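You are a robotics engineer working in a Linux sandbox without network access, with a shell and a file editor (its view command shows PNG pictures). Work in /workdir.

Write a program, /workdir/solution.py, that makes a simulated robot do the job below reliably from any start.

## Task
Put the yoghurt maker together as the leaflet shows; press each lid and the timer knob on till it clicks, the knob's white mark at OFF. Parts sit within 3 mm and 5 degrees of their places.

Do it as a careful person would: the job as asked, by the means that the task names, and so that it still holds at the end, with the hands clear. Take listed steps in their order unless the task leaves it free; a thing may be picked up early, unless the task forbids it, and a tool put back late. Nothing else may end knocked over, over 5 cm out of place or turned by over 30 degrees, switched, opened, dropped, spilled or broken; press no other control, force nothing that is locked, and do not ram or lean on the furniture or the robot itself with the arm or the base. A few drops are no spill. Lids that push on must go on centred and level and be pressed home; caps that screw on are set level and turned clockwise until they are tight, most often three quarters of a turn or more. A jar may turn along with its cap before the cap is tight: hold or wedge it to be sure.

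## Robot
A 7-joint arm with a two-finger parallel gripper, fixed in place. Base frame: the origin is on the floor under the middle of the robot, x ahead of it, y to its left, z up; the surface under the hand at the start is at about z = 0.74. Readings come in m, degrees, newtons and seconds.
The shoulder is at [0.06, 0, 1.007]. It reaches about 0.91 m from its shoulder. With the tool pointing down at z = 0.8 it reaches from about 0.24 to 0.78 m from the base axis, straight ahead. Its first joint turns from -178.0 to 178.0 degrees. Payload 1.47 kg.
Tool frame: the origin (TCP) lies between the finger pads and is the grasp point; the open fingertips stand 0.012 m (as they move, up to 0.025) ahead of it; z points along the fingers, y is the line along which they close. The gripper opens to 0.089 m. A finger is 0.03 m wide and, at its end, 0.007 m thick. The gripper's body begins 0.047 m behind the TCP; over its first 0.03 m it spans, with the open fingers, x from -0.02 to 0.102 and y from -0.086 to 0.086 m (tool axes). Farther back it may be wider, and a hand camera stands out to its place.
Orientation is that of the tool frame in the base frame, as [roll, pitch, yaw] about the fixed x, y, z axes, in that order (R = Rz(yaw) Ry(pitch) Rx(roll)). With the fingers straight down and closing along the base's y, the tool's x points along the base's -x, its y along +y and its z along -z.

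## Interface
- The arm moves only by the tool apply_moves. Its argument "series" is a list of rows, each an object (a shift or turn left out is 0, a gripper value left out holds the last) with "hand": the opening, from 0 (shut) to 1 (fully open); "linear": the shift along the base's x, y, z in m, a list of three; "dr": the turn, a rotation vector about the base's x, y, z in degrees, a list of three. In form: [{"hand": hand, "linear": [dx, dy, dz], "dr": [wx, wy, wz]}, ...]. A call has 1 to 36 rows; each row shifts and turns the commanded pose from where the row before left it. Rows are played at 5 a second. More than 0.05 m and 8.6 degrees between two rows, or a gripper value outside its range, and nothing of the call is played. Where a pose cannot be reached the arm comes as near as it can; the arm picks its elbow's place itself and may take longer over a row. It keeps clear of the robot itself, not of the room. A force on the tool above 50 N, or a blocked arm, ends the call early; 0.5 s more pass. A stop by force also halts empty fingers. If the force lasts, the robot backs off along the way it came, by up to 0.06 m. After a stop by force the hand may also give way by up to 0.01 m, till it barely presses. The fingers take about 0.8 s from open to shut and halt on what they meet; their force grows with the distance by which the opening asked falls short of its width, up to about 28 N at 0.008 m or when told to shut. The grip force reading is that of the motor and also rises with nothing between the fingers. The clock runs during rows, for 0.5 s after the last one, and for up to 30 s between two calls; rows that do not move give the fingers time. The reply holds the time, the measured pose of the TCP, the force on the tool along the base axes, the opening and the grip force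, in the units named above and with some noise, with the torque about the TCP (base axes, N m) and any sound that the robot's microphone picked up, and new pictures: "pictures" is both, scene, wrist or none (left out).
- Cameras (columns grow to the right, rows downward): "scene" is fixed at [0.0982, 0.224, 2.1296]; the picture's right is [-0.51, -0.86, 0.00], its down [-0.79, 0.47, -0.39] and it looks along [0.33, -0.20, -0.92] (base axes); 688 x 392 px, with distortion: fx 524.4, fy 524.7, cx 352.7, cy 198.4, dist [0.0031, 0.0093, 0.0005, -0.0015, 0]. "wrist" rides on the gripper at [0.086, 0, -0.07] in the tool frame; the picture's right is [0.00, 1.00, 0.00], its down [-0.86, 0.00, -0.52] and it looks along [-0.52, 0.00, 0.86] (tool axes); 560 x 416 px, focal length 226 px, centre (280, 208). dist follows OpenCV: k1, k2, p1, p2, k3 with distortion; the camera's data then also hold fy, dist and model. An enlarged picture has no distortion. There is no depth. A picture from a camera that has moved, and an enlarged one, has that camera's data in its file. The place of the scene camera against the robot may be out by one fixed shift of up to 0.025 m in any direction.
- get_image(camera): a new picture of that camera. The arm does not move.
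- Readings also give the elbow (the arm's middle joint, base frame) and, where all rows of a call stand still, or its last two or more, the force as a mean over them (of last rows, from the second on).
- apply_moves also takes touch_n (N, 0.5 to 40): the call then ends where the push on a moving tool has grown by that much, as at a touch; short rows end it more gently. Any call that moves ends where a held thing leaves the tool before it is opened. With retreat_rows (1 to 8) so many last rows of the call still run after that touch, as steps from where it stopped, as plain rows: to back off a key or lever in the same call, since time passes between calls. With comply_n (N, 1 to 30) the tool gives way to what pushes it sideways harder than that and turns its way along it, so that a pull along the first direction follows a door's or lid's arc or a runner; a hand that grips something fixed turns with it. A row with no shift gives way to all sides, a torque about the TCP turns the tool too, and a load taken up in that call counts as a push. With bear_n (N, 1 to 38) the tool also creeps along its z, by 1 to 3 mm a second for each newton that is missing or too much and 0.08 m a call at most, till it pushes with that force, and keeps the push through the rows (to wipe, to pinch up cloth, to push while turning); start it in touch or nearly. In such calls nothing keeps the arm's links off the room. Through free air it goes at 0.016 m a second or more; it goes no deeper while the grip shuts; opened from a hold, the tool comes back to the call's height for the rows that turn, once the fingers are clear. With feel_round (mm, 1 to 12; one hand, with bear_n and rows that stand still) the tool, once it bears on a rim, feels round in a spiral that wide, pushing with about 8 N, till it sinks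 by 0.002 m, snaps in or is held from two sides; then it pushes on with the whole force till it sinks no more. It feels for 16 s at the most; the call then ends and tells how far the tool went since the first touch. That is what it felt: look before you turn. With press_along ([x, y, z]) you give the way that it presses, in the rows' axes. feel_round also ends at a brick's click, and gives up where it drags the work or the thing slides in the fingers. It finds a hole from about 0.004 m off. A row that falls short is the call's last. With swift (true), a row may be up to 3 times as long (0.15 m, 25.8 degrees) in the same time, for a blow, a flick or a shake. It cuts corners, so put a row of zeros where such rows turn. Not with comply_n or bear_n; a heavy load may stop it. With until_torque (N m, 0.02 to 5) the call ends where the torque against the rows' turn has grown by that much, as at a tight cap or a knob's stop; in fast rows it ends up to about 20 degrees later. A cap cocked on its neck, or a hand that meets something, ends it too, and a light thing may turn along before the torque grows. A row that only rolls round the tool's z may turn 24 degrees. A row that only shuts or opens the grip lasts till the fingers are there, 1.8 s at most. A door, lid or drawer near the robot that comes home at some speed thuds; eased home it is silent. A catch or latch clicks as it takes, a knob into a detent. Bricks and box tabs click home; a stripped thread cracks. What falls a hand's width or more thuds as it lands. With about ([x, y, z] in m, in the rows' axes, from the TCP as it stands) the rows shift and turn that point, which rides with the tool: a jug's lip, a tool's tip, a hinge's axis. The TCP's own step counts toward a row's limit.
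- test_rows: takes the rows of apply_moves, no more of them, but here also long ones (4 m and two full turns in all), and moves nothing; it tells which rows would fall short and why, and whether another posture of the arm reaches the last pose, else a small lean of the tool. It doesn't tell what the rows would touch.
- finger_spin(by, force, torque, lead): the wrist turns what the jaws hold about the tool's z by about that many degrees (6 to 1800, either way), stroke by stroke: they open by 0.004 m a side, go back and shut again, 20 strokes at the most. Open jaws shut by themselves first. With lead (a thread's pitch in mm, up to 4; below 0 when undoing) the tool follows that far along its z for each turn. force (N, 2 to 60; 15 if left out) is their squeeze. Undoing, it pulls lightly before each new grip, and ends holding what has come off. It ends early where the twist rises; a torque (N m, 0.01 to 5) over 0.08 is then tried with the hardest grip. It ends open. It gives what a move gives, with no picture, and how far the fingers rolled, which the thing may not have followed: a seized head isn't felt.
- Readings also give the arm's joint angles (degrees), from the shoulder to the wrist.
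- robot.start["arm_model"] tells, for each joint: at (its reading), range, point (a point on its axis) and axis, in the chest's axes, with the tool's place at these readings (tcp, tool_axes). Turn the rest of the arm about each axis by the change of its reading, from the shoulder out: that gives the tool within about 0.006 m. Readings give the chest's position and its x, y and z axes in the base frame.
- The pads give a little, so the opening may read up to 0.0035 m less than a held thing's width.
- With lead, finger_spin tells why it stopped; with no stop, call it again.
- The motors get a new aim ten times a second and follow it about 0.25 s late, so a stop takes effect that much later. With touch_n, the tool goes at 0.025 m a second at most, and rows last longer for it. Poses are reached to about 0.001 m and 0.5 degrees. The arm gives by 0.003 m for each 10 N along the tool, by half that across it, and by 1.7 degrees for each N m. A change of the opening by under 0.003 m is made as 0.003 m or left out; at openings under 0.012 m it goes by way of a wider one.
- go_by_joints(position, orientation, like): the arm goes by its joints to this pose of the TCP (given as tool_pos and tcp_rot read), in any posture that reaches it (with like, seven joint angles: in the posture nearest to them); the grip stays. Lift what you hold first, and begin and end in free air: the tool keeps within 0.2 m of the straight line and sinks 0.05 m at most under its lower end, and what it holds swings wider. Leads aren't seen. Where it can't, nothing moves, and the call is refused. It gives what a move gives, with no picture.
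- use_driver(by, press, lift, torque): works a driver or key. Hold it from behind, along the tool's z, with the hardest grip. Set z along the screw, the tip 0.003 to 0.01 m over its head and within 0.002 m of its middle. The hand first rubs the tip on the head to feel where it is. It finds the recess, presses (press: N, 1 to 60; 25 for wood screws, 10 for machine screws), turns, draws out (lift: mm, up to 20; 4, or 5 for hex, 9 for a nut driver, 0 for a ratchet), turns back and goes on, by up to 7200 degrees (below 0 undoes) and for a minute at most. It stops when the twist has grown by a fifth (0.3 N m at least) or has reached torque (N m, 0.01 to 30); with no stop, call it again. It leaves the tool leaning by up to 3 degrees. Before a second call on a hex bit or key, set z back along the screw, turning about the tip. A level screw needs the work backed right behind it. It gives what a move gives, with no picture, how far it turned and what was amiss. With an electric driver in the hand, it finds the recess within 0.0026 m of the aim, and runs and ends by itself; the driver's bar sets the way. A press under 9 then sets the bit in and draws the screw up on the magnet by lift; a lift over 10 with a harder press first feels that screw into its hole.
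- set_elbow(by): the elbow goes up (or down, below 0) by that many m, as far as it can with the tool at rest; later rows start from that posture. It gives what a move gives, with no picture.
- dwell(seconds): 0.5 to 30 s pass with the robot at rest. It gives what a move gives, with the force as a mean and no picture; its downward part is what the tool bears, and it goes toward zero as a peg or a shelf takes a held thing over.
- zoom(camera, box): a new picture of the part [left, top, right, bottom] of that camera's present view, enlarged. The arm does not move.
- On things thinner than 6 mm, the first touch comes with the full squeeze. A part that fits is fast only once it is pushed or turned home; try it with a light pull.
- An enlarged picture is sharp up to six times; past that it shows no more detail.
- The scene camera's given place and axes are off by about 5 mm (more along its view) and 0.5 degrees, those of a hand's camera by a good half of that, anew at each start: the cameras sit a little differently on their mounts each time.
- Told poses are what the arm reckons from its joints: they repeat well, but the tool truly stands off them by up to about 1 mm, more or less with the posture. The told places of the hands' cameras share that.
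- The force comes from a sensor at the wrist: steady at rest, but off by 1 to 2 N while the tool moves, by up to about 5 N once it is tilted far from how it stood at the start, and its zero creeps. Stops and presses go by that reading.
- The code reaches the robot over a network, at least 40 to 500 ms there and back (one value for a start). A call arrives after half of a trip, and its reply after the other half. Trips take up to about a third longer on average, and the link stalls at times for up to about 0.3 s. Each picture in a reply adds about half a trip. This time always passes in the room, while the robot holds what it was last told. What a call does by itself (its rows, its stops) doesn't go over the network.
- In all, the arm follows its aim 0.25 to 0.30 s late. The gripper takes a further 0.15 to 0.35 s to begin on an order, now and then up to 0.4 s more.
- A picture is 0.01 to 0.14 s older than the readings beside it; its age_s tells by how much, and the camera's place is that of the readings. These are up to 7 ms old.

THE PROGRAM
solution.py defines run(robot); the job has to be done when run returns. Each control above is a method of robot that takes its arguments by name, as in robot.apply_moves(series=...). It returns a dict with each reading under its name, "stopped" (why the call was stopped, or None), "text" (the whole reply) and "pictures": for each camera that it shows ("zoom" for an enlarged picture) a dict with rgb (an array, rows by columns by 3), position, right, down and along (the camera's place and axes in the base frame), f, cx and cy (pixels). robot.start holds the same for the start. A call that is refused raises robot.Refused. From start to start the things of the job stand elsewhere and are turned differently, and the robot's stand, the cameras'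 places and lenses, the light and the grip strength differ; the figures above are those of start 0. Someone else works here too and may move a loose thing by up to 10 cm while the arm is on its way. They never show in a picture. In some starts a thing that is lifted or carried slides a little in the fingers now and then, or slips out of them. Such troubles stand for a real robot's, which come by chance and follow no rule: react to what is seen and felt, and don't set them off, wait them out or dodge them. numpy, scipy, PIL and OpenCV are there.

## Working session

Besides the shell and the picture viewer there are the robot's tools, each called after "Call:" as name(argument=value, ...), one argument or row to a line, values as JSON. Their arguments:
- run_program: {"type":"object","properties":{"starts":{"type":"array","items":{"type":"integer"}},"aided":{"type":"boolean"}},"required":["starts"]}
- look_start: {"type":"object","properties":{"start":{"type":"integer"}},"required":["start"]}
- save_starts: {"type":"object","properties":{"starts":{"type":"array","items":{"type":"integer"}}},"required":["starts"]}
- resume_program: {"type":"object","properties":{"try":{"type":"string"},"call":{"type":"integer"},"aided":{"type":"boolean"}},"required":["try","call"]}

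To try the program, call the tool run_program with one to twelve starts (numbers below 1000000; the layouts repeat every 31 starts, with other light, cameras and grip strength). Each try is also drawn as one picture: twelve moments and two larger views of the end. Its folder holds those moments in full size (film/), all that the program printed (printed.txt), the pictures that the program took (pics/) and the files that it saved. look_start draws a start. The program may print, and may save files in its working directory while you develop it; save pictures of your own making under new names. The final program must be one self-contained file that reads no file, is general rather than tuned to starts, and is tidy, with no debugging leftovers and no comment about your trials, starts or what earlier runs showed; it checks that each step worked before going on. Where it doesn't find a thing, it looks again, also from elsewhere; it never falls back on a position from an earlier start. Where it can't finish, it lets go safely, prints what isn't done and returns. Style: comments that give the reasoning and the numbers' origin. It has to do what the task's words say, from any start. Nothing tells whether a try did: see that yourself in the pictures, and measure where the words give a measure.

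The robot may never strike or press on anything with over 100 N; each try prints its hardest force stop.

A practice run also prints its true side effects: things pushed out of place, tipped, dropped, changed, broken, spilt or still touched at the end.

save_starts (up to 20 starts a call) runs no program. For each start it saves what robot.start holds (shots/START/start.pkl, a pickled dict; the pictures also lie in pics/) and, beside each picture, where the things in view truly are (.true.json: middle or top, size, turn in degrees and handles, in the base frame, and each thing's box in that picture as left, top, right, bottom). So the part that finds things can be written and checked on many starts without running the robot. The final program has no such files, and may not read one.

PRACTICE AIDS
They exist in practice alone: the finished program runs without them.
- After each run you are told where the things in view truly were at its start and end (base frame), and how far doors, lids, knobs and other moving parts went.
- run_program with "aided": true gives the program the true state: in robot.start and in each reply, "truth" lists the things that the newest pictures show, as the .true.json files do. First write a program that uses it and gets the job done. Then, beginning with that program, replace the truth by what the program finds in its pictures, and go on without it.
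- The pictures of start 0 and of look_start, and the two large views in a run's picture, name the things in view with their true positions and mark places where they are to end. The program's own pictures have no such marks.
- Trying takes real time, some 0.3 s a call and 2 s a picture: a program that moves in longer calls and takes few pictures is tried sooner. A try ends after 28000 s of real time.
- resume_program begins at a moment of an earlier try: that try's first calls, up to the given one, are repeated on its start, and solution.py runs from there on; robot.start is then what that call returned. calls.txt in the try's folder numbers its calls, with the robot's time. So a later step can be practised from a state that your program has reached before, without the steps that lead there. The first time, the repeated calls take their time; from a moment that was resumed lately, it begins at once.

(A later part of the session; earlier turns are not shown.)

```bash
cd /workdir && sed -n 620,1200p solution.py
```

```text
        return make_pose(pivot + axes @ x[:3] + swing @ (guess[:3, 3] - pivot), swing @ guess[:3, :3])

    pose = guess
    for stage, span in enumerate((5, 4, 2.5, 2.5)):
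        edges = [Edges(picture, kind, pose, span, reach * (stage == 0)) for picture in pictures]
        pose = moved(least_squares(lambda x: np.concatenate([e.misses(moved(x)) for e in edges]),
                                   np.zeros(6), np.maximum(spread, 1e-6), 1.5 if stage == 0 else 0.8, 8))
    return pose, support_of(edges, pose)


def read_dial(picture, base, reach):
    """Finds the dial's words: their numbers in DIAL_WORDS and their places in the picture."""
    step = 0.2 * MM
    line = np.arange(-0.04 - reach, 0.04 + reach, step)
    x, y = np.meshgrid(SPINDLE[0] + line, line, indexing="ij")
    pixels = picture.project(carry(base, np.dstack([x, y, np.full_like(x, DIAL_HEIGHT)])))
    grey = picture.sample(picture.rgb[..., 1], pixels)
    clear = picture.sample(picture.clear, pixels)
    # Ink is what is darker than its surroundings and under 3 mm thick.
    paper = cv2.morphologyEx(cv2.GaussianBlur(grey, (0, 0), 1), cv2.MORPH_CLOSE, np.ones((15, 15)))
    ink = (1 - grey / np.maximum(paper, 1) - 0.05).clip(0) * clear

    def window(word, margin):
        return (np.abs(x - word[0]) < word[2] + margin) & (np.abs(y - word[1]) < word[3] + margin)

    pattern = sum(2.0 * window(word, 0) - window(word, 2 * MM) for word in DIAL_WORDS)
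    border = int(reach / step)
    match = cv2.matchTemplate(np.float32(ink), np.float32(pattern[border:-border, border:-border]), cv2.TM_CCORR)
    offset = (np.array(np.unravel_index(match.argmax(), match.shape)) - border) * step
    numbers, places = [], []
    for number, word in enumerate(DIAL_WORDS):
        word = word + np.append(offset, [0, 0])
        for _ in range(3):
            inside = window(word, 1.2 * MM)
            weight = ink * inside + 1e-9
            word[:2] = np.average(x, weights=weight), np.average(y, weights=weight)
        # A word counts if it is wholly in view, with bare white dial round it.
        frame = window(word, 2 * MM) & ~inside
        if (inside.any() and clear[inside].min() > 0.99 and ink[inside].mean() > 0.015
                and ink[frame].mean() < 0.15 * ink[inside].mean()
                and np.abs(word[:2] - DIAL_WORDS[number, :2] - offset).max() < 2 * MM):
            numbers.append(number)
            places.append(picture.project(carry(base, [word[0], word[1], DIAL_HEIGHT])))
    return numbers, np.reshape(places, (-1, 2))


def fit_base(pictures, base, mount, spread, reach=10 * MM):
    """Fits the base's rim and dial in all pictures, and the camera's mount along with them.

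    `spread`: how far off the base's x, y, z and yaw and the mount's six values may be.
    Returns the base's pose, the mount, the share of the rim on edges and the
    number of words that agree.
    """
    start = np.concatenate([base[:3, 3], [yaw_of(base)], mount])
    spread = np.maximum(spread, 1e-7)
    words = np.column_stack([DIAL_WORDS[:, :2], np.full(len(DIAL_WORDS), DIAL_HEIGHT)])

    def base_for(x):
        for picture in pictures:
            picture.remount(x[4:])
        return upright(x[:3], x[3])

    def word_misses(base):
        return np.concatenate([picture.project(carry(base, words[numbers])) - places
                               for picture, (numbers, places) in zip(pictures, dials)])

    def residuals(x):
        base = base_for(x)      # a word is as telling as five edge points
        return np.concatenate([e.misses(base) for e in edges] + [word_misses(base).ravel()] * 5)

    base = base_for(start)
    for stage, span in enumerate((6, 4, 2.5)):
        edges = [Edges(picture, None, base, span, reach * (stage == 0)) for picture in pictures]
        dials = [read_dial(picture, base, reach if stage < 2 else 3 * MM) for picture in pictures]
        x = least_squares(residuals, start, spread, (3, 1.5, 0.8)[stage], 8)
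        base = base_for(x)
    return base, x[4:], support_of(edges, base), int(np.sum(np.linalg.norm(word_misses(base), axis=1) < 2.5))


def read_mark(picture, knob):
    """The knob's pose, turned so that its x axis runs out along the white mark; None if that isn't seen.

    The mark is a bar 2.4 mm wide. A finger's shadow may dim a part of it, so
    each cut across it is judged by itself.
    """
    along, across = np.arange(4, 11.1, 0.25) * MM, np.linspace(-3, 3, 61) * MM
    strip = np.stack(np.meshgrid(along, across, KNOB.height, indexing="ij"), -1)[:, :, 0]

    def cuts(yaw):
        """How much lighter than both its ends each cut is; NaN where the hand hides it."""
        pixels = picture.project(carry(knob @ upright(np.zeros(3), yaw), strip))
        light = picture.sample(picture.light, pixels)
        light[picture.sample(picture.clear, pixels).min(1) < 0.99] = np.nan
        return light - np.maximum(light[:, :1], light[:, -1:])

    yaw = max(range(0, 360, 3), key=lambda yaw: np.nansum(cuts(yaw)[:, 25:36]))
    light = cuts(yaw)
    seen = light.max(1) > 0.4       # half as bright again; in the open it is over twice as bright
    if seen.mean() < 0.7:
        return None
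    weights = (light[seen] - light[seen].max(1, keepdims=True) / 2).clip(0)
    slope = np.polyfit(along[seen], weights @ across / weights.sum(1), 1)[0]
    return knob @ upright(np.zeros(3), yaw + np.degrees(np.arctan(slope)))


# ------------------------------------------------------------------ fallen parts

@cache
def skin(kind):
    """Patches of equal area over a part's coloured surface: their middles and normals."""
    def spiral(count):      # the golden angle spreads points evenly
        angles = np.arange(count) * np.pi * (3 - np.sqrt(5))
        return np.stack([np.cos(angles), np.sin(angles), 0 * angles], 1), (np.arange(count)[:, None] + 0.5) / count

    if kind is RACK:
        outward, share = spiral(500)
        points = outward * np.sqrt(share) * RACK_RADIUS
        points = points[np.linalg.norm(points[:, None] - hole_middles(np.eye(4)), axis=-1).min(1) > HOLE_RADIUS]
        return points + UP * RACK_TOP, np.tile(UP, (len(points), 1))
    radii, heights = np.array(kind.outline).T * MM
    length = heights[-1] - heights[0]
    outward, share = spiral(int(300 * length / (length + radii[1])))
    levels = heights[0] + share * length
    points, normals = [outward * np.interp(levels, heights, radii) + UP * levels], [outward]
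    outward, share = spiral((300 - len(outward)) // 2)
    for end in (0, -1):
        points.append(outward * np.sqrt(share) * radii[end] + UP * heights[end])
        normals.append(np.tile(UP, (len(outward), 1)))
    return np.concatenate(points), np.concatenate(normals)


def fit_solid(pictures, kind, low, high):
    """Finds a part in any attitude, with its middle between two corners.

    It is laid so as to cover as much of its colour as it can in all pictures, and
    nothing else: the best of many random poses climb in ever smaller steps, and
    the worst drop out. Returns the pose and the mean evidence under it.
    """
    points, normals = skin(kind)
    middle, rng = points.mean(0), np.random.default_rng(0)
    points, size = points - middle, np.linalg.norm(points - middle, axis=1).max()
    evidence = [picture.evidence(kind.name) for picture in pictures]

    def rate(places, axes, blur):
        world, facing = places[:, None] + points @ axes.transpose(0, 2, 1), normals @ axes.transpose(0, 2, 1)
        covered, area = 0, 0
        for picture, image in zip(pictures, evidence):
            rays = picture.eye - world
            seen = np.abs((facing * rays).sum(-1)) / (rays ** 2).sum(-1) ** 1.5     # a patch's solid angle
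            image = cv2.GaussianBlur(image, (0, 0), blur / picture.pixel_size((low + high) / 2))
            covered, area = covered + (seen * picture.sample(image, picture.project(world))).sum(1), area + seen.sum(1)
        return covered, area

    places, axes = rng.uniform(low, high, (8000, 3)), Rotation.random(8000, rng).as_matrix()
    score, area = rate(places, axes, 4 * MM)
    for step, count in zip(np.geomspace(8, 0.3, 24) * MM, np.geomspace(150, 6, 24).astype(int)):
        best = np.argsort(-score)[:count]
        jumps = rng.normal(size=(count, 16, 6)) * step
        jumps[:, 0] = 0
        places = (places[best, None] + jumps[..., :3]).reshape(-1, 3).clip(low, high)
        axes = turn(np.degrees(jumps[..., 3:].reshape(-1, 3) / size)) @ axes[best].repeat(16, 0)
        score, area = rate(places, axes, max(step / 2, 1.2 * MM))
        best = score.reshape(count, 16).argmax(1) + 16 * np.arange(count)
        places, axes, score, area = places[best], axes[best], score[best], area[best]
    best = score.argmax()
    return make_pose(places[best] - axes[best] @ middle, axes[best]), score[best] / area[best]


def right_way(picture, kind, pose):
    """Above 0 if the end that faces the camera looks as it should, below 0 if like the other end."""
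    view = picture.eye - carry(pose, kind.middle)
    facing = view @ pose[:3, 2] / np.linalg.norm(view)
    disc = np.concatenate([circle(60) * share for share in (0.2, 0.4, 0.57, 0.72, 0.85)])
    pixels = picture.project(carry(pose, disc * kind.radius + UP * kind.height * (facing > 0)))
    clear = picture.sample(picture.clear, pixels) > 0.99
    if kind not in (LID, KNOB) or abs(facing) < 0.2 or clear.mean() < 0.7:
        return 0.0
    light, (x, y) = picture.sample(picture.light, pixels)[clear], disc[clear, :2].T
    if kind is KNOB:        # the mark is over twice as bright as the knob
        top = light.max() - np.median(light) > 0.6
    else:                   # a lid's top is lit evenly to within 7%; its hollow has shadows of 11% and more
        terms = np.stack([x ** 0, x, y, x * x, y * y, x * y], 1)
        top = np.std(light - terms @ np.linalg.lstsq(terms, light, rcond=None)[0]) < 0.09
    return facing if top else -facing


def find_fallen(pictures, kind, low, high, table):
    """The pose of a part that may lie in any way, with its middle between two corners, or None.

    Its colour gives the place and roughly the axis. The outlines then choose
    between that pose, its reverse, and the ways of resting on the table there.
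    """
    rough, evidence = fit_solid(pictures, kind, low, high)
    if evidence < 0.3:
        return None
    middle = carry(rough, kind.middle)

    def turned(axes):
        return make_pose(middle - axes @ kind.middle, axes)

    tilted = [rough, turned(rough[:3, :3] @ turn([180, 0, 0]))]
    level = [turned(np.eye(3)), turned(turn([180, 0, 0]))]
    if kind is KNOB:        # it is nearly as long as wide, so its colour doesn't show its axis
        level += [turned(turn(UP * yaw) @ turn([0, 90, 0])) for yaw in range(0, 360, 30)]
        tilted += level
    elif kind is DOME:      # nor does this one's handle
        tilted = level
    else:
        level = tilted
    guesses = [(pose, [3 * MM] * 3 + [8, 8, 8], 0.0) for pose in tilted]
    # Resting is the likelier way, and fits with less freedom, so it gets a lead.
    guesses += [(pose, [3 * MM, 3 * MM, 0, 0, 0, 10], 0.15) for pose in (settled(kind, p, table) for p in level)
                if np.linalg.norm(carry(pose, kind.middle) - middle) < 10 * MM]
    best, found = -np.inf, None
    for guess, spread, lead in guesses:
        if kind.rolls or lean_of(guess) < 60:
            pose, support = fit_outline(pictures, kind, guess, spread, reach=6 * MM)
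            if support < 0.45:      # glass before the rack and other glass has no clean outline
                if lead or kind is not JAR:
                    continue
                pose, support = guess, 0.3
            score = support + lead + 0.07 * pose[2, 2] + 0.2 * sum(right_way(p, kind, pose) for p in pictures)
            if score > best:
                best, found = score, pose
    return found
# ------------------------------------------------------------------ the arm

MAX_TWIST = 160.0       # the last joint ends at 175 degrees


def twist_of(pose):
    """The hand's turn away from "camera outward", where the last joint reads 0."""
    return wrap(yaw_of(pose) - bearing(pose[:3, 3]))


def tilt_of(pose):
    return np.degrees(np.arcsin(pose[2, 0]))


def untwisted(pose, tilt):
    return make_pose(pose[:3, 3], hand_axes(bearing(pose[:3, 3]), tilt))


class Arm:
    """The robot's controls, with absolute poses and the latest readings."""

    def __init__(self, robot):
        self.robot = robot
        self.opening = FULL_GAP
        self.clicks = 0         # how many snaps and clicks have been heard
        self._note(robot.start)
        # The reach, from the arm's own model: the shoulder, the two links at
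        # full stretch, and the wrist's place behind and beside the TCP.
        model = robot.start["arm_model"]
        shoulder, elbow, wrist = np.array(model["point"])[[1, 3, 5]]
        self.shoulder = shoulder + robot.start["chest position"]
        self.stretch = np.linalg.norm(elbow - shoulder) + np.linalg.norm(wrist - elbow)
        lever = np.array(model["tool_axes"]) @ (np.array(model["tcp"]) - wrist)
        self.wrist_behind, self.wrist_beside = lever[2], np.hypot(lever[0], lever[1])

    def _note(self, reply):
        axes = Rotation.from_euler("xyz", reply["tcp_rot"], degrees=True).as_matrix()
        self.pose = make_pose(reply["tool_pos"], axes)
        self.gap = reply["finger_gap"]
        self.force = np.array(reply["wrist_force"])
        self.joints = reply["joint angles"]
        self.stopped = reply["stopped"]
        self.clicks += any(sound in str(reply.get("heard")) for sound in ("snap", "click"))

    def _call(self, control, **arguments):
        try:
            return getattr(self.robot, control)(**arguments)
        except self.robot.Refused as why:
            raise Trouble(f"{control} was refused: {why}") from why

    def wrist(self, pose):
        behind = pose[:3, 3] - self.wrist_behind * pose[:3, 2]
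        across = (behind - self.shoulder) * [1, 1, 0]
        across -= (across @ pose[:3, 2]) * pose[:3, 2]
        return behind - self.wrist_beside * across / np.linalg.norm(across)

    def spare_reach(self, pose):
        """How far the arm is from its full stretch, where it stalls."""
        return self.stretch - np.linalg.norm(self.wrist(pose) - self.shoulder)

    def spare_fold(self, pose):
        """The same toward the shoulder: a tilted hand folds the elbow and the wrist to their ends sooner."""
        return np.linalg.norm(self.wrist(pose)[:2] - SHOULDER) - 0.17 - 2 * MM * max(tilt_of(pose), 0)

    def is_wound_up(self):
        """Near full stretch or a straight wrist, the arm's two rolling joints drift toward their ends."""
        return max(abs(self.joints[2]), abs(self.joints[4])) > 65

    def within_reach(self, pose, spare=15 * MM):
        """The pose, drawn in toward the shoulder as far as need be."""
        for _ in range(250):    # by half the way at the most
            if self.spare_reach(pose) >= spare:
< truncated lines 298-319 >
...g
        self.rest(1)

    def shift(self, shift, step=0.02, **stops):
        count = int(np.linalg.norm(shift) / step) + 1
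        return self.play([(np.asarray(shift) / count, np.zeros(3))] * count, **stops)

    def follow(self, poses):
        return self.play([((b - a)[:3, 3], turn_between(b, a)) for a, b in zip(poses, poses[1:])])

    def go(self, goal, step=0.04):
        """A straight move; the hand turns the way round that its last joint allows."""
        start = self.pose
        sweep = (bearing(goal[:3, 3]) + twist_of(goal)) - (bearing(start[:3, 3]) + twist_of(start))
        if abs(wrap(sweep)) < 15:
            sweep = wrap(sweep)
        way = goal[:3, 3] - start[:3, 3]
        tip_over = turn_between(turn(-UP * sweep) @ goal[:3, :3], start)
        count = int(max(np.linalg.norm(way) / step, np.hypot(sweep, np.linalg.norm(tip_over)) / 7)) + 1
        # Half steps at both ends ease what is carried into and out of the move.
        shares = np.array([0.5] + [1.0] * (count - 1) + [0.5]) / count if count > 1 else np.ones(1)
        spare = min(self.spare_reach(start), self.spare_reach(goal), 15 * MM) - MM
        poses = [self.within_reach(make_pose(start[:3, 3] + way * s,
                                             turn(UP * sweep * s) @ turn(tip_over * s) @ start[:3, :3]), spare)
                 for s in np.append(0, shares.cumsum())]
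        if not self.follow(poses) or np.linalg.norm(self.pose[:3, 3] - goal[:3, 3]) > 5 * MM:
            raise Trouble(f"a move ended early ({self.stopped or 'out of reach'})")

    def nudge(self, now, goal):
        """The small move from a pose that the camera's data give, which are the finer ones."""
        way, swing = goal[:3, 3] - now[:3, 3], turn_between(goal, now)
        count = int(max(np.linalg.norm(way) / 0.01, np.linalg.norm(swing) / 4)) + 1
        self.play([(way / count, swing / count)] * count)

    def rise(self, height, step=0.03):
        """Up to that height of the TCP, coming inward if the reach requires it."""
        way = height - self.pose[2, 3]
        if way > 2 * MM:
            spare = min(self.spare_reach(self.pose), 5 * MM) - MM
            self.follow([self.within_reach(shifted(self.pose, UP * z), spare)
                         for z in np.linspace(0, way, int(way / step) + 2)])

    def unfold(self, goal):
        """Goes there by the joints, into the plain elbow-up posture.

        Where the robot finds no such way, it goes by way of an untwisted hand,
        which can also tilt by a straight move, in the arm's own plane.
        """
        def by_joints(pose):
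            angles = Rotation.from_matrix(pose[:3, :3]).as_euler("xyz", degrees=True)
            like = [bearing(pose[:3, 3]), 15, 0, 105, 0, 60 - tilt_of(pose), -twist_of(pose)]
            with suppress(self.robot.Refused):
                self._note(self.robot.go_by_joints(position=pose[:3, 3].tolist(), orientation=angles.tolist(),
                                                   like=[float(v) for v in like]))
                return True
            return False

        if by_joints(goal):
            return
        if self.joints[5] < 0:      # a wrist that is bent back has to untwist before it straightens
            self.go(untwisted(self.pose, tilt_of(self.pose)))
        for pose in (self.within_reach(untwisted(goal, 20)), goal):
            if not by_joints(pose):
                self.go(pose)

    def photo(self):
        return self._call("get_image", camera="wrist")["pictures"]["wrist"]

    def zoom(self, box):
        return self._call("zoom", camera="wrist", box=[int(round(v)) for v in box])["pictures"]["zoom"]


# ------------------------------------------------------------------ planning grips

OPEN_TO_TAKE = 14 * MM      # how much wider than a part the fingers come down round it
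OPEN_TO_LEAVE = 8 * MM      # and leave it; there is little room between the jars
CARRY_HEIGHT = 125 * MM     # of a carried part's foot: over the base and the jars in it
LEAFLET_LEAN = 30.0         # it leans back by about 35 degrees
# Beyond these tilts the camera, or the wrist, is lower than a part on the table.
# They span just over a quarter turn, so a fallen part is stood up in one or two moves.
LEAST_TILT, MOST_TILT = -30, 64


@cache
def hand_points(gap):
    return np.concatenate([box_points(box, 8 * MM) for box in finger_boxes(gap)]
                          + [box_points(box, 16 * MM) for box in BODY_BOXES])


class Room:
    """All that stands on the table, as rings (x, y, inner, outer, top) and the leaflet's wedge."""

    def __init__(self, arm, table, base, leaflet, parts):
        self.arm, self.table, self.base, self.leaflet = arm, table, base, leaflet
        rings = [(*base[:2, 3], 99 * MM, 110 * MM, table + 66 * MM), (*base[:2, 3], -1, 110 * MM, table + BOWL_FLOOR)]
        # The timer's box is 74 mm wide and ends 31 mm past the spindle.
        rings += [(*carry(base, [x * MM, y * MM, 0])[:2], -1, 20 * MM, table + DIAL_HEIGHT - 3 * MM)
                  for x in (112, 129, 146) for y in (-17, 0, 17)]
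        for kind, pose in parts:
            for points in np.split(hull_of(kind, pose), len(kind.solid)):
                middle = points[:, :2].mean(0)
                rings.append((*middle, -1, np.linalg.norm(points[:, :2] - middle, axis=1).max(), points[:, 2].max()))
        self.rings = np.array(rings)
        # For the fingertips, or the foot of what they carry.
        self.safe_height = max(self.table + CARRY_HEIGHT, self.rings[:, 4].max() + 18 * MM)

    def clearance(self, points):
        """The distance of each point from the nearest obstacle."""
        x, y, inner, outer, top = self.rings.T
        distance = np.hypot(points[:, :1] - x, points[:, 1:2] - y)
        beside, over = np.maximum(distance - outer, inner - distance), points[:, 2:] - top
        least = np.where((beside > 0) & (over > 0), np.hypot(beside, over), np.maximum(beside, over)).min(1)
        if self.leaflet is not None:
            middle, half = self.leaflet.mean(0), (self.leaflet[1] - self.leaflet[0]) / 2
            along = half / np.linalg.norm(half)
            back = np.array([along[1], -along[0]])
            back *= np.sign(back @ (middle - SHOULDER))
            lean = np.radians(LEAFLET_LEAN)
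            ahead = (points[:, 2] - self.table) * np.sin(lean) - (points[:, :2] - middle) @ back * np.cos(lean)
            aside = np.abs((points[:, :2] - middle) @ along) - np.linalg.norm(half)
            least = np.minimum(least, np.maximum(ahead, aside))
        return least

    def hand_clearance(self, hand, gap):
        """Of the hand, the wrist and the forearm; the last two are taken as 110 mm thick."""
        wrist = self.arm.wrist(hand)
        forearm = wrist + np.linspace(0, 0.5, 12)[:, None] * (self.arm.shoulder - wrist)
        return min(self.clearance(carry(hand, hand_points(gap))).min(),
                   self.clearance(forearm).min() - 55 * MM, wrist[2] - self.table - 55 * MM)

    def merit(self, hand, gap, foot, least=2 * MM):
        """How good the hand's pose is at a part whose foot is at that height; 25 at best.

        All obstacles reach down to the table and the hand comes straight from
        above, so only its lowest pose needs room. The unit is a mm of room: more
        than 15 gain nothing, and twist and tilt cost a little.
        """
        twist, tilt = abs(twist_of(hand)), 180 - lean_of(hand)
        spare = min([self.arm.spare_fold(hand)]
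                    + [self.arm.spare_reach(shifted(hand, UP * lift)) for lift in (0, self.safe_height - foot)])
        if twist > MAX_TWIST - tilt / 2 or spare < 6 * MM:
            return -np.inf
        room_left = self.hand_clearance(hand, gap)
        if room_left < least:
            return -np.inf
        return (min(room_left, 15 * MM) + min(spare, 20 * MM) / 2) / MM - tilt / 6 - twist * (1 + tilt / 8) / 60


def grip_pose(kind, part, twist, tilt):
    """The tool's pose that holds an upright part in the usual grip.

    A tilted finger reaches down with one corner of its 30 mm wide end, so then
    that corner is brought to the part's middle instead of the finger's.
    """
    axes = hand_axes(bearing(part[:3, 3]) + twist, tilt)
    corner = 12 * MM * min(1, tilt / 25)
    height = kind.tips + (15 * MM - corner) * np.sin(np.radians(tilt))
    return make_pose(part[:3, 3] + UP * height - axes @ [-corner, 0, fingertip(kind.width)], axes)


def plan_fitting(kind, part, goal, room, steepest):
    """The best grip that suits both ends of a move: (hand at the part, the part's spin at the goal) or None."""
    def merit(pose, twist, tilt, gap):
        return room.merit(grip_pose(kind, pose, twist, tilt), kind.width + gap, pose[2, 3])

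    swing = (yaw_of(goal) - bearing(goal[:3, 3])) - (yaw_of(part) - bearing(part[:3, 3]))
    best, found = -np.inf, None
    for tilt in range(0, steepest + 1, 5):
        arrive = cache(lambda twist: merit(goal, twist, tilt, OPEN_TO_LEAVE))
        for twist in range(-160, 161, 5):
            leave = merit(part, twist, tilt, OPEN_TO_TAKE)
            for spin in np.arange(0, 360, kind.period) if leave > -np.inf else ():
                total = leave + arrive(round(wrap(twist + swing + spin)))
                if total > best:
                    best, found = total, (grip_pose(kind, part, twist, tilt), upright(np.zeros(3), spin))
        if best > 50 - (tilt + 5) / 3:      # no steeper grip can do better
            break
    return found


def put_down_tilt(axis, slack=0):
    """How a part is best put down, from its axis in the tool's frame: (quarter turns off upright, hand's tilt)."""
    standing = 90 if abs(axis[1]) > 0.7 else np.degrees(np.arctan2(axis[0], -axis[2]))
    for quarters in (0, 1, -1, 2):
        tilt = wrap(standing + 90 * quarters)
        if LEAST_TILT - slack <= tilt <= MOST_TILT + slack:
            break
    return abs(quarters), np.clip(tilt, LEAST_TILT, MOST_TILT)


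def pinches(kind, part):
    """Each way to pinch a part: closing direction, width, and the contact as points 1 mm apart (part's frame)."""
    axis = part[:3, 2]
    level = np.cross(axis, UP) if abs(axis[2]) < 0.99 else part[:3, 0]
    band = UP * np.arange(*kind.band)[:, None] * MM
    ways = [(turn(axis * roll) @ level / np.linalg.norm(level), kind.width, band) for roll in range(0, 360, 10)]
    if kind.rolls:      # one that has rolled against something may only be free at its ends
        radius = kind.width / 2 - 5 * MM
        rim = circle(int(2 * np.pi * radius / MM)) * radius + kind.middle
        ways += [(axis * sign, kind.height, rim) for sign in (1, -1)]
    return [way for way in ways if abs(way[0][2]) < 0.35]   # else one finger would lie over the other


def plan_lifting(kind, part, room, rng, failures):
    """A grip on a part in any attitude that lets it be put down as near upright as can be: (hand, width) or None.

    After failures, chance lets other grips win than the one that was tried.
    """
    # Where the part's middle may lie on the pads, which are 30 mm wide and as long.
    lattice = np.stack(np.meshgrid(np.arange(-33, 34, 3), 0, np.arange(-24, 28, 2)), -1).reshape(-1, 3) * MM
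    stem = np.concatenate([circle(16) * kind.width / 2 + UP * z for z in (0, kind.height)])
    foot, inward = hull_of(kind, part)[:, 2].min(), -turn(UP * bearing(part[:3, 3]))[:, 0]
    # A fallen part may leave no choice; the hand's boxes are generous, and it stops at a touch.
    least = 2 * MM if lean_of(part) < 1 and not failures else -min(failures, 4) * MM
    options = []
    for side, width, contact in pinches(kind, part):
        ahead = np.cross(UP, side) / np.hypot(*side[:2])
        tip, points = fingertip(width), hand_points(width)
        for tilt in range(LEAST_TILT + 2, MOST_TILT + 1, 4):
            axes = np.column_stack([ahead, side, np.cross(ahead, side)]) @ turn([0, tilt, 0])
            held = axes.T @ part[:3, :3]
            quarters, end_tilt = put_down_tilt(held[:, 2])
            places = lattice + UP * tip - held @ contact.mean(0)    # of its origin in the tool's frame
            touch = places[:, None] + contact @ held.T - UP * tip
            overlap = ((np.abs(touch[..., 0]) < 13 * MM) & (np.abs(touch[..., 2] + 15 * MM) < 13 * MM)).sum(1)
            body = stem @ held.T
            fits = (overlap >= 4) & (places[:, 2] + body[:, 2].min() > tip - 48 * MM)   # clear of the palm
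            for up in (axes[2], hand_axes(0, end_tilt)[2]):     # at both ends the part is lower than the hand
                fits &= (points @ up).min() - places @ up - (body @ up).min() > 2 * MM
            if not kind.rolls:      # and the hand keeps above the rack's disc and the dome's glass
                fits &= (points @ held[:, 2]).min() - places @ held[:, 2] > (kind.solid[-2][1] + 3) * MM
            firmness = np.where(fits, np.minimum(overlap, 16), -np.inf) - 0.2 * np.linalg.norm(
                lattice + UP * 10 * MM, axis=1) / MM
            # The firmest hold; higher and sideways ones for more room, a shallow one for more reach.
            pulls = (0 * UP, UP, 4 * UP, 2 * inward, ahead, -ahead, 3 * ahead, -3 * ahead)
            for k in {np.argmax(firmness - places @ (pull @ axes) / MM) for pull in pulls}:
                if fits[k]:
                    worth = firmness[k] - 50 * quarters - 20 * abs(side[2]) + 2 * failures * rng.normal()
                    options.append((worth, make_pose(part[:3, 3] - axes @ places[k], axes), width))
    best, found = -np.inf, None
    for worth, hand, width in sorted(options, key=lambda option: -option[0]):
        if worth + 25 < best:
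            break
        total = worth + room.merit(hand, width + OPEN_TO_TAKE, foot, least)
        if total > best and room.hand_clearance(hand, width) > least:   # the fingers reach deeper as they shut
            best, found = total, (hand, width)
    return found


def plan_putting(kind, held, width, room, margin, rng):
    """The held part's pose on a bare stretch of the table, or None. `margin`: see TopView."""
    quarters, tilt = put_down_tilt(held[:3, 2], slack=12)   # from so little off level it rocks to rest
    cells, margin = GRID[::7, ::7].reshape(-1, 2), margin[::7, ::7].ravel()
    spots = np.column_stack([cells, np.full(len(cells), room.table)])
    space, distance = room.clearance(spots) - kind.radius, np.linalg.norm(cells - SHOULDER, axis=1)
    usable = (space > 10 * MM) & (margin > kind.radius + 40 * MM) & (distance > 0.3) & (distance < 0.7)
    # Room for the next grip, far from the edge in case it rolls, off the base
    # in case that has been moved, and in reach of an upright hand.
    off_base = np.linalg.norm(cells - room.base[:2, 3], axis=1) - kind.radius
    worth = (np.minimum(space, 0.08) / 3 + np.minimum(margin, 0.25) / 8 + np.minimum(off_base, 0.22) / 4
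             - (distance - 0.6).clip(0) / 4) / MM + rng.normal(size=len(spots))
    best, found = -np.inf, None
    for k in sorted(np.flatnonzero(usable), key=lambda k: -worth[k]):
```

```bash
cd /workdir && sed -n 1200,1520p solution.py
```

```text
    for k in sorted(np.flatnonzero(usable), key=lambda k: -worth[k]):
        for twist in (0, -45, 45, -90, 90) if worth[k] + 25 > best else ():
            axes = hand_axes(bearing(spots[k]) + twist, tilt) @ held[:3, :3]
            goal = make_pose(spots[k] - axes @ kind.middle, axes)
            goal = shifted(goal, UP * (room.table - hull_of(kind, goal)[:, 2].min()))
            total = worth[k] + room.merit(goal @ np.linalg.inv(held), width + OPEN_TO_TAKE, room.table)
            if quarters and total > best:   # to stand it up, the hand must come along it at an extreme tilt
                hands = [make_pose(spots[k] + UP * 25 * MM, hand_axes(heading(axes[:, 2] * sign), extreme))
                         for sign, extreme in ((1, LEAST_TILT), (-1, MOST_TILT))]
                total += max([-20] + [room.merit(hand, FULL_GAP, room.table, 10 * MM) for hand in hands]) - 25
            if total > best:
                best, found = total, goal
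    return found


# ------------------------------------------------------------------ the job

# Where the survey looks from: (x, y, height over the table, twist, tilt).
SURVEYS = ([(0.47, -0.32, 0.38, 0, 22), (0.50, 0.0, 0.38, 0, 22), (0.47, 0.32, 0.38, 0, 22)],
           [(0.50, -0.42, 0.33, -70, 10), (0.40, -0.15, 0.36, 0, 12), (0.62, 0.0, 0.33, 0, 20),
            (0.40, 0.15, 0.36, 0, 12), (0.50, 0.42, 0.33, 70, 10)])
# Per part, in mm over its seat: where it pauses for the last look (clear of what
# it could catch on), and how far short of the seat a touch still means "in".
ENTRY = {RACK: (25, 8), JAR: (32, 10), LID: (18, 4), DOME: (20, 4), KNOB: (20, 4)}
# Lids and jars have no room for a steep hand; the knob goes on beside the dome.
STEEPEST = {RACK: 60, JAR: 20, LID: 20, DOME: 60, KNOB: 40}
PRESS_LIMIT = 46.0      # push fits take up to 45 N; the robot stops at 50
MOST_ROUNDS = 20        # moves and retries for one part; turning one over takes three


class Job:
    def __init__(self, robot):
        self.arm = Arm(robot)
        self.lens = robot.start["pictures"]["wrist"]
        self.rng = np.random.default_rng(0)
        self.mount = np.zeros(6)
        self.table = TABLE_GUESS
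        self.table_colour = None
        self.base = None
        self.base_lost = True   # it must be measured anew
        self.rack = None        # its measured pose in the base's frame
        self.leaflet = None
        self.top_view = None
        self.loose = []         # (kind, pose) of what is not in place, the next to be handled first
        self.fitted = []        # (kind, pose in the base's frame) of what is in place
        self.holding = None     # the kind of part in the fingers,
        self.width = None       # its width between them,
        self.held = None        # its pose in the tool's frame,
        self.seen_held = None   # and that pose as the last free fit gave it
        self.failures = 0       # since the last part went in
        self.undone = []

    def count(self, kind):
        return sum(other is kind for other, _ in self.fitted)

    def parts(self, *without):
        return ([(kind, pose) for kind, pose in self.loose if not any(pose is other for other in without)]
                + [(kind, self.base @ pose) for kind, pose in self.fitted])

    def room(self, *without):
        return Room(self.arm, self.table, self.base, self.leaflet, self.parts(*without))

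    def safe_height(self):
        return self.room().safe_height

    def place_of(self, kind):
        """Where the next part of this kind belongs, in the base's frame; far holes come first."""
        if kind is RACK:
            return upright(UP * BOWL_FLOOR)
        if kind is DOME:
            return upright(UP * DOME_LEDGE)
        if kind is KNOB:
            return upright([SPINDLE[0], 0, KNOB_SEAT], OFF_BEARING)
        hole = hole_middles(self.rack)[(2, 3, 1, 4, 0)[self.count(kind)]]
        return upright(hole + UP * LID_SEAT * (kind is LID))

    # -------------------------------------------------------------- taking pictures

    def wide_view(self):
        return Picture(self.arm.photo(), self.mount, self.arm.gap, self.table_colour)

    def close_view(self, point, radius):
        """An enlarged picture round a point; the camera is sharp up to six times."""
        size, focal = np.array(self.lens["rgb"].shape[1::-1]), self.lens["f"]
        seen = CAMERA_AXES @ (carry(np.linalg.inv(self.arm.pose), point) - CAMERA_PLACE - self.mount[:3])
        half = size / 2 * np.clip(focal * radius / seen[2] / (size[1] / 2), 1 / 6, 1)
        middle = np.clip([self.lens["cx"], self.lens["cy"]] + focal * seen[:2] / seen[2], half, size - half)
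        data = self.arm.zoom(np.concatenate([middle - half, middle + half]))
        return Picture(data, self.mount, self.arm.gap, self.table_colour)

    def view_of(self, kind, pose, margin):
        """A picture filled by what is fitted of a part; pixels under 0.2 mm gain nothing."""
        size = np.linalg.norm(skin(kind)[0] - kind.middle, axis=1).max()
        return self.close_view(carry(pose, kind.middle), max(1.25 * size + margin, 42 * MM))

    def views_round(self, point, radius):
        """Three enlarged pictures of a point: from its one side, from beyond it, from its other side."""
        outward, room, pictures = turn(UP * bearing(point))[:, 0], self.room(), []
        self.arm.opening = FULL_GAP
        for roll, least in ((-25, 15), (0, -5), (25, 15)):
            for tilt in range(least, 61, 5):
                pose = aimed_at(point, turn(outward * roll) @ hand_axes(bearing(point), tilt), 0.3)
                pose[2, 3] = max(pose[2, 3], room.safe_height + 50 * MM)
                near = self.arm.within_reach(pose)
                if apart(near, pose) < 20 * MM and room.hand_clearance(near, FULL_GAP) > 20 * MM:
                    break
            self.travel(near)
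            pictures.append(self.close_view(point, radius))
        return pictures

    # -------------------------------------------------------------- finding things

    def calibrate(self, base, pictures):
        """Finds the camera's mount, the base and the table's height in one fit.

        Turning the hand shows the mount's sideways error, tilting it the error
        along the fingers, and the survey's wide steps its roll. Later on the
        parts hide much of the rim, so then only the base's place is fitted.
        """
        # How far off the survey may be; then the table's height, and the task's figures for the mount.
        first = self.base is None
        spread = [10 * MM, 10 * MM, 5 * MM * first, 3] + [3 * MM * first] * 3 + [0.4 * first] * 3
        self.base_lost = True
        rim, views = carry(base, [0.025, 0, RIM_EDGE]), list(pictures)
        for twist, tilt in ((125, -5), (55, 22), (-55, -5), (-125, 5)):
            self.arm.go(self.arm.within_reach(aimed_at(rim, hand_axes(bearing(rim) + twist, tilt), 0.27)))
            views += [self.close_view(rim, 0.15), self.close_view(carry(base, SPINDLE), 0.05)]
        base, mount, support, words = fit_base(views, base, self.mount, spread)
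        if support > 0.3 and words >= 12:     # of some 40 in these pictures
            self.base, self.mount, self.table, self.base_lost = base, mount, base[2, 3], False
        for picture in pictures:
            picture.remount(self.mount)

    def survey(self, kind):
        """Looks for the base and all loose parts.

        Each second failure changes where it looks from and which part comes
        first, and makes it take fainter signs of the kind that is wanted.
        """
        attempt = self.failures // 2
        poses = [make_pose([x, y, self.table + height], hand_axes(bearing(np.array([x, y])) + twist, tilt))
                 for x, y, height, twist, tilt in SURVEYS[attempt % len(SURVEYS)]]
        if self.arm.pose[1, 3] > 0:
            poses.reverse()
        self.arm.rise(self.table + 0.34)
        self.arm.unfold(poses[0])
        self.arm.opening = FULL_GAP
        pictures = []
        for pose in poses:
            self.arm.go(pose)
            pictures.append(self.wide_view())
        if self.base is None:
            self.table_colour = np.median([p.table_colour for p in pictures], axis=0)
        base = TopView(pictures, self.table).find_base(self.base)      # good to 4 mm
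        if base is not None and (self.base_lost or apart(base, self.base) > 8 * MM):
            self.calibrate(base, pictures)
        if self.base_lost:
            raise Trouble("the base was not found")
        self.top_view = TopView(pictures, self.table)
        self.leaflet = self.top_view.find_leaflet(self.base)
        self.loose = []
        for other in KINDS:
            parts = self.top_view.find(other, other.count - self.count(other), self.base,
                                       0.15 if attempt and other is kind else 0.3)
            parts.sort(key=lambda pose: np.linalg.norm(pose[:2, 3] - SHOULDER))
            self.loose += [(other, parts[(k + attempt) % len(parts)]) for k in range(len(parts))]
        # What has fallen on or into the base doesn't show in the view from above, and is in the way.
        if sum(other is kind for other, _ in self.parts()) < kind.count or attempt % 2:
            stray = self.look_round(kind, carry(self.base, [0.02, 0, 0.06]), 0.16)
            if stray is not None:
                self.loose.insert(0, (kind, stray))

    def look_round(self, kind, point, reach, part=None):
        """Seeks a part in any attitude near a point. All others of its kind are masked."""
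        pictures = self.views_round(point, reach + kind.radius * (kind is not DOME))
        for other, pose in self.parts(part):
            for picture in pictures if other is kind else ():
                picture.hide(kind, pose)
        low, high = point - reach, point + reach
        low[2], high[2] = self.table + 5 * MM, np.clip(high[2] - self.table, 0.12, 0.18) + self.table
        pose = find_fallen(pictures, kind, low, high, self.table)
        return pose

    def locate(self, kind, guess, reach, least=0.45):
        """The exact pose of a part that rests on the table near the guess, and the picture of it.

        `least` is the share of its outline that must be seen; a neighbour may hide half.
        """
        picture = self.view_of(kind, guess, reach)
        turns = kind is RACK or 45 < lean_of(guess) < 135
        pose, support = fit_outline([picture], kind, guess, [reach, reach, 0, 0, 0, 5 * turns], reach=reach)
        if support < least:
            raise Trouble(f"the {kind.name} is not where it was seen")
        return pose, picture

    def examine(self, kind, part):
        """Brings a loose part's pose up to date: at a glance if it is as expected, else from all round."""
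        def marked(pose, picture):
            if kind is KNOB and lean_of(pose) < 45:
                pose = read_mark(picture, pose)
            if pose is None or right_way(picture, kind, pose) < 0:
                raise Trouble(f"the {kind.name}'s top is not seen")
            return pose

        middle = carry(part, kind.middle)
        if on_table(kind, part, self.table):
            above = upright([middle[0], middle[1], self.safe_height()])
            for tilt in range(0, 61, 5):
                hover = grip_pose(kind, above, 0, tilt)
                if self.arm.spare_reach(hover) > 12 * MM:
                    break
            self.arm.opening = FULL_GAP
            self.travel(self.arm.within_reach(hover))
            with suppress(Trouble):
                part[:] = marked(*self.locate(kind, part, 15 * MM, least=0.8))
                return
        pose = self.look_round(kind, middle, 50 * MM, part)
        if pose is None:
            raise Trouble(f"the {kind.name} is not where it was seen")
        part[:] = marked(*self.locate(kind, pose, 4 * MM)) if kind is KNOB and self.stands(kind, pose) else pose

    def stands(self, kind, part):
        return lean_of(part) < 45 and on_table(kind, part, self.table)

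    def fit_held(self, picture):
        """Between flat pads a part can only slide along them and swing about the line between them."""
        spread = [2 * MM, 0.3 * MM, 3 * MM, 0, 5, 3 * (self.holding is RACK)]
        pose, support = fit_outline([picture], self.holding, picture.tool @ self.seen_held,
                                    spread, picture.tool[:3, :3])
        return np.linalg.inv(picture.tool) @ pose, support

    def check_hold(self):
        """Follows the held part if it has moved in the fingers; returns the tool's pose."""
        kind = self.holding
        if self.arm.gap < self.width - 5 * MM:
            raise Trouble(f"the {kind.name} has left the fingers")
        picture = self.view_of(kind, self.arm.pose @ self.held, 8 * MM)
        seen, support = self.fit_held(picture)
        change = seen @ np.linalg.inv(self.seen_held)
        shift = np.linalg.norm(carry(seen, UP * kind.tips) - carry(self.seen_held, UP * kind.tips))
        # Less than this is the fit's own scatter.
        if support > 0.8 and (shift > MM or np.linalg.norm(turn_between(change, np.eye(3))) > 3):
            self.held, self.seen_held = change @ self.held, seen
        if kind is KNOB and self.held[2, 2] < -0.7:     # sliding across the pads rolls it
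            marked = read_mark(picture, picture.tool @ self.held)
            if marked is not None:
                self.held = np.linalg.inv(picture.tool) @ marked
        return picture.tool

    def sight_base(self):
        """Measures the base, and the rack in it, from where the hand is; returns the tool's pose.

        The arm's reckoning differs by a millimetre between postures, and the rack
        has as much play, so this is done just before each part goes in.
        """
        picture = self.close_view(carry(self.base, [0.015, 0, RIM_EDGE]), 0.135)
        if self.holding in (RACK, LID):
            picture.hide(self.holding, picture.tool @ self.held)
        for kind, pose in self.fitted:
            if kind is LID:
                picture.hide(kind, self.base @ pose)
        if self.holding is RACK and len(outline(picture, None, self.base)[0]) < 30:
            return picture.tool
        base, support = fit_outline([picture], None, self.base, [4 * MM, 4 * MM, 1 * MM, 0, 0, 0])
        if support < 0.5:
            self.base_lost = True
            raise Trouble("the base is not where it was seen")
        self.base = base
        if self.holding not in (RACK, DOME):
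            guess = base @ self.rack
            rack, support = fit_outline([picture], RACK, guess, [2 * MM, 2 * MM, 0.5 * MM, 0, 0, 2], reach=3 * MM)
            if support < 0.5:
                raise Trouble("the rack is not where it was set")
            self.rack = np.linalg.inv(base) @ rack
        return picture.tool

    def sight_dial(self):
        """The same for the knob, from the words printed round the spindle; low down, the hand hides most."""
        picture = self.close_view(carry(self.base, SPINDLE), 0.05)
        picture.hide(KNOB, picture.tool @ self.held)
        base, _, _, words = fit_base([picture], self.base, self.mount,
                                     [4 * MM, 4 * MM, 0.3 * MM, 1] + [0] * 6, 6 * MM)
        if words >= 2:
            self.base = base
        elif (picture.tool @ self.held)[2, 3] > self.table + 0.1:
            self.base_lost = True
            raise Trouble("the dial is not where it was seen")
        return picture.tool

    # -------------------------------------------------------------- handling

    def travel(self, goal):
        """To a pose above the parts. Far out, the hand moves only radially, to miss the leaflet.

        A straight move that changes the tilt by much would wind the wrist up, so
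        that goes by the joints; the tool may then sink by 50 mm and starts higher.
        """
        def pulled_in(pose, lift=0.0):
            way = np.append(pose[:2, 3] - SHOULDER, 0)
            pose = shifted(pose, way * min(0, 0.62 / np.linalg.norm(way) - 1) + UP * lift)
            return self.arm.within_reach(pose)

        start = self.arm.pose
        if self.arm.is_wound_up() or abs(goal[2, 0] - start[2, 0]) > 0.6:
            self.arm.shift((pulled_in(start, 60 * MM) - start)[:3, 3], 0.03)
            self.arm.unfold(pulled_in(goal, 60 * MM))
        elif apart(start, goal) > 0.1:
            for far in (start, goal):
                if apart(far, pulled_in(far)) > 0.08:
                    self.arm.go(pulled_in(far))
        self.arm.go(goal)

    def lower(self, distance, step=5 * MM, force=5, way=UP):
        """Down till a touch; tells whether the way was free. The force's noise is 1 to 2 N."""
        return self.arm.shift(-way * distance, step, touch_n=force)

    def take(self, kind, part, hand, width):
        """Picks a part up. One that stands is measured again on the way down, in case it has been moved."""
        grip, heights = np.linalg.inv(part) @ hand, hull_of(kind, part)[:, 2]
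        lift = self.safe_height() - heights.min()
        over = heights.max() + 12 * MM - carry(hand, hand_points(width))[:, 2].min()
```

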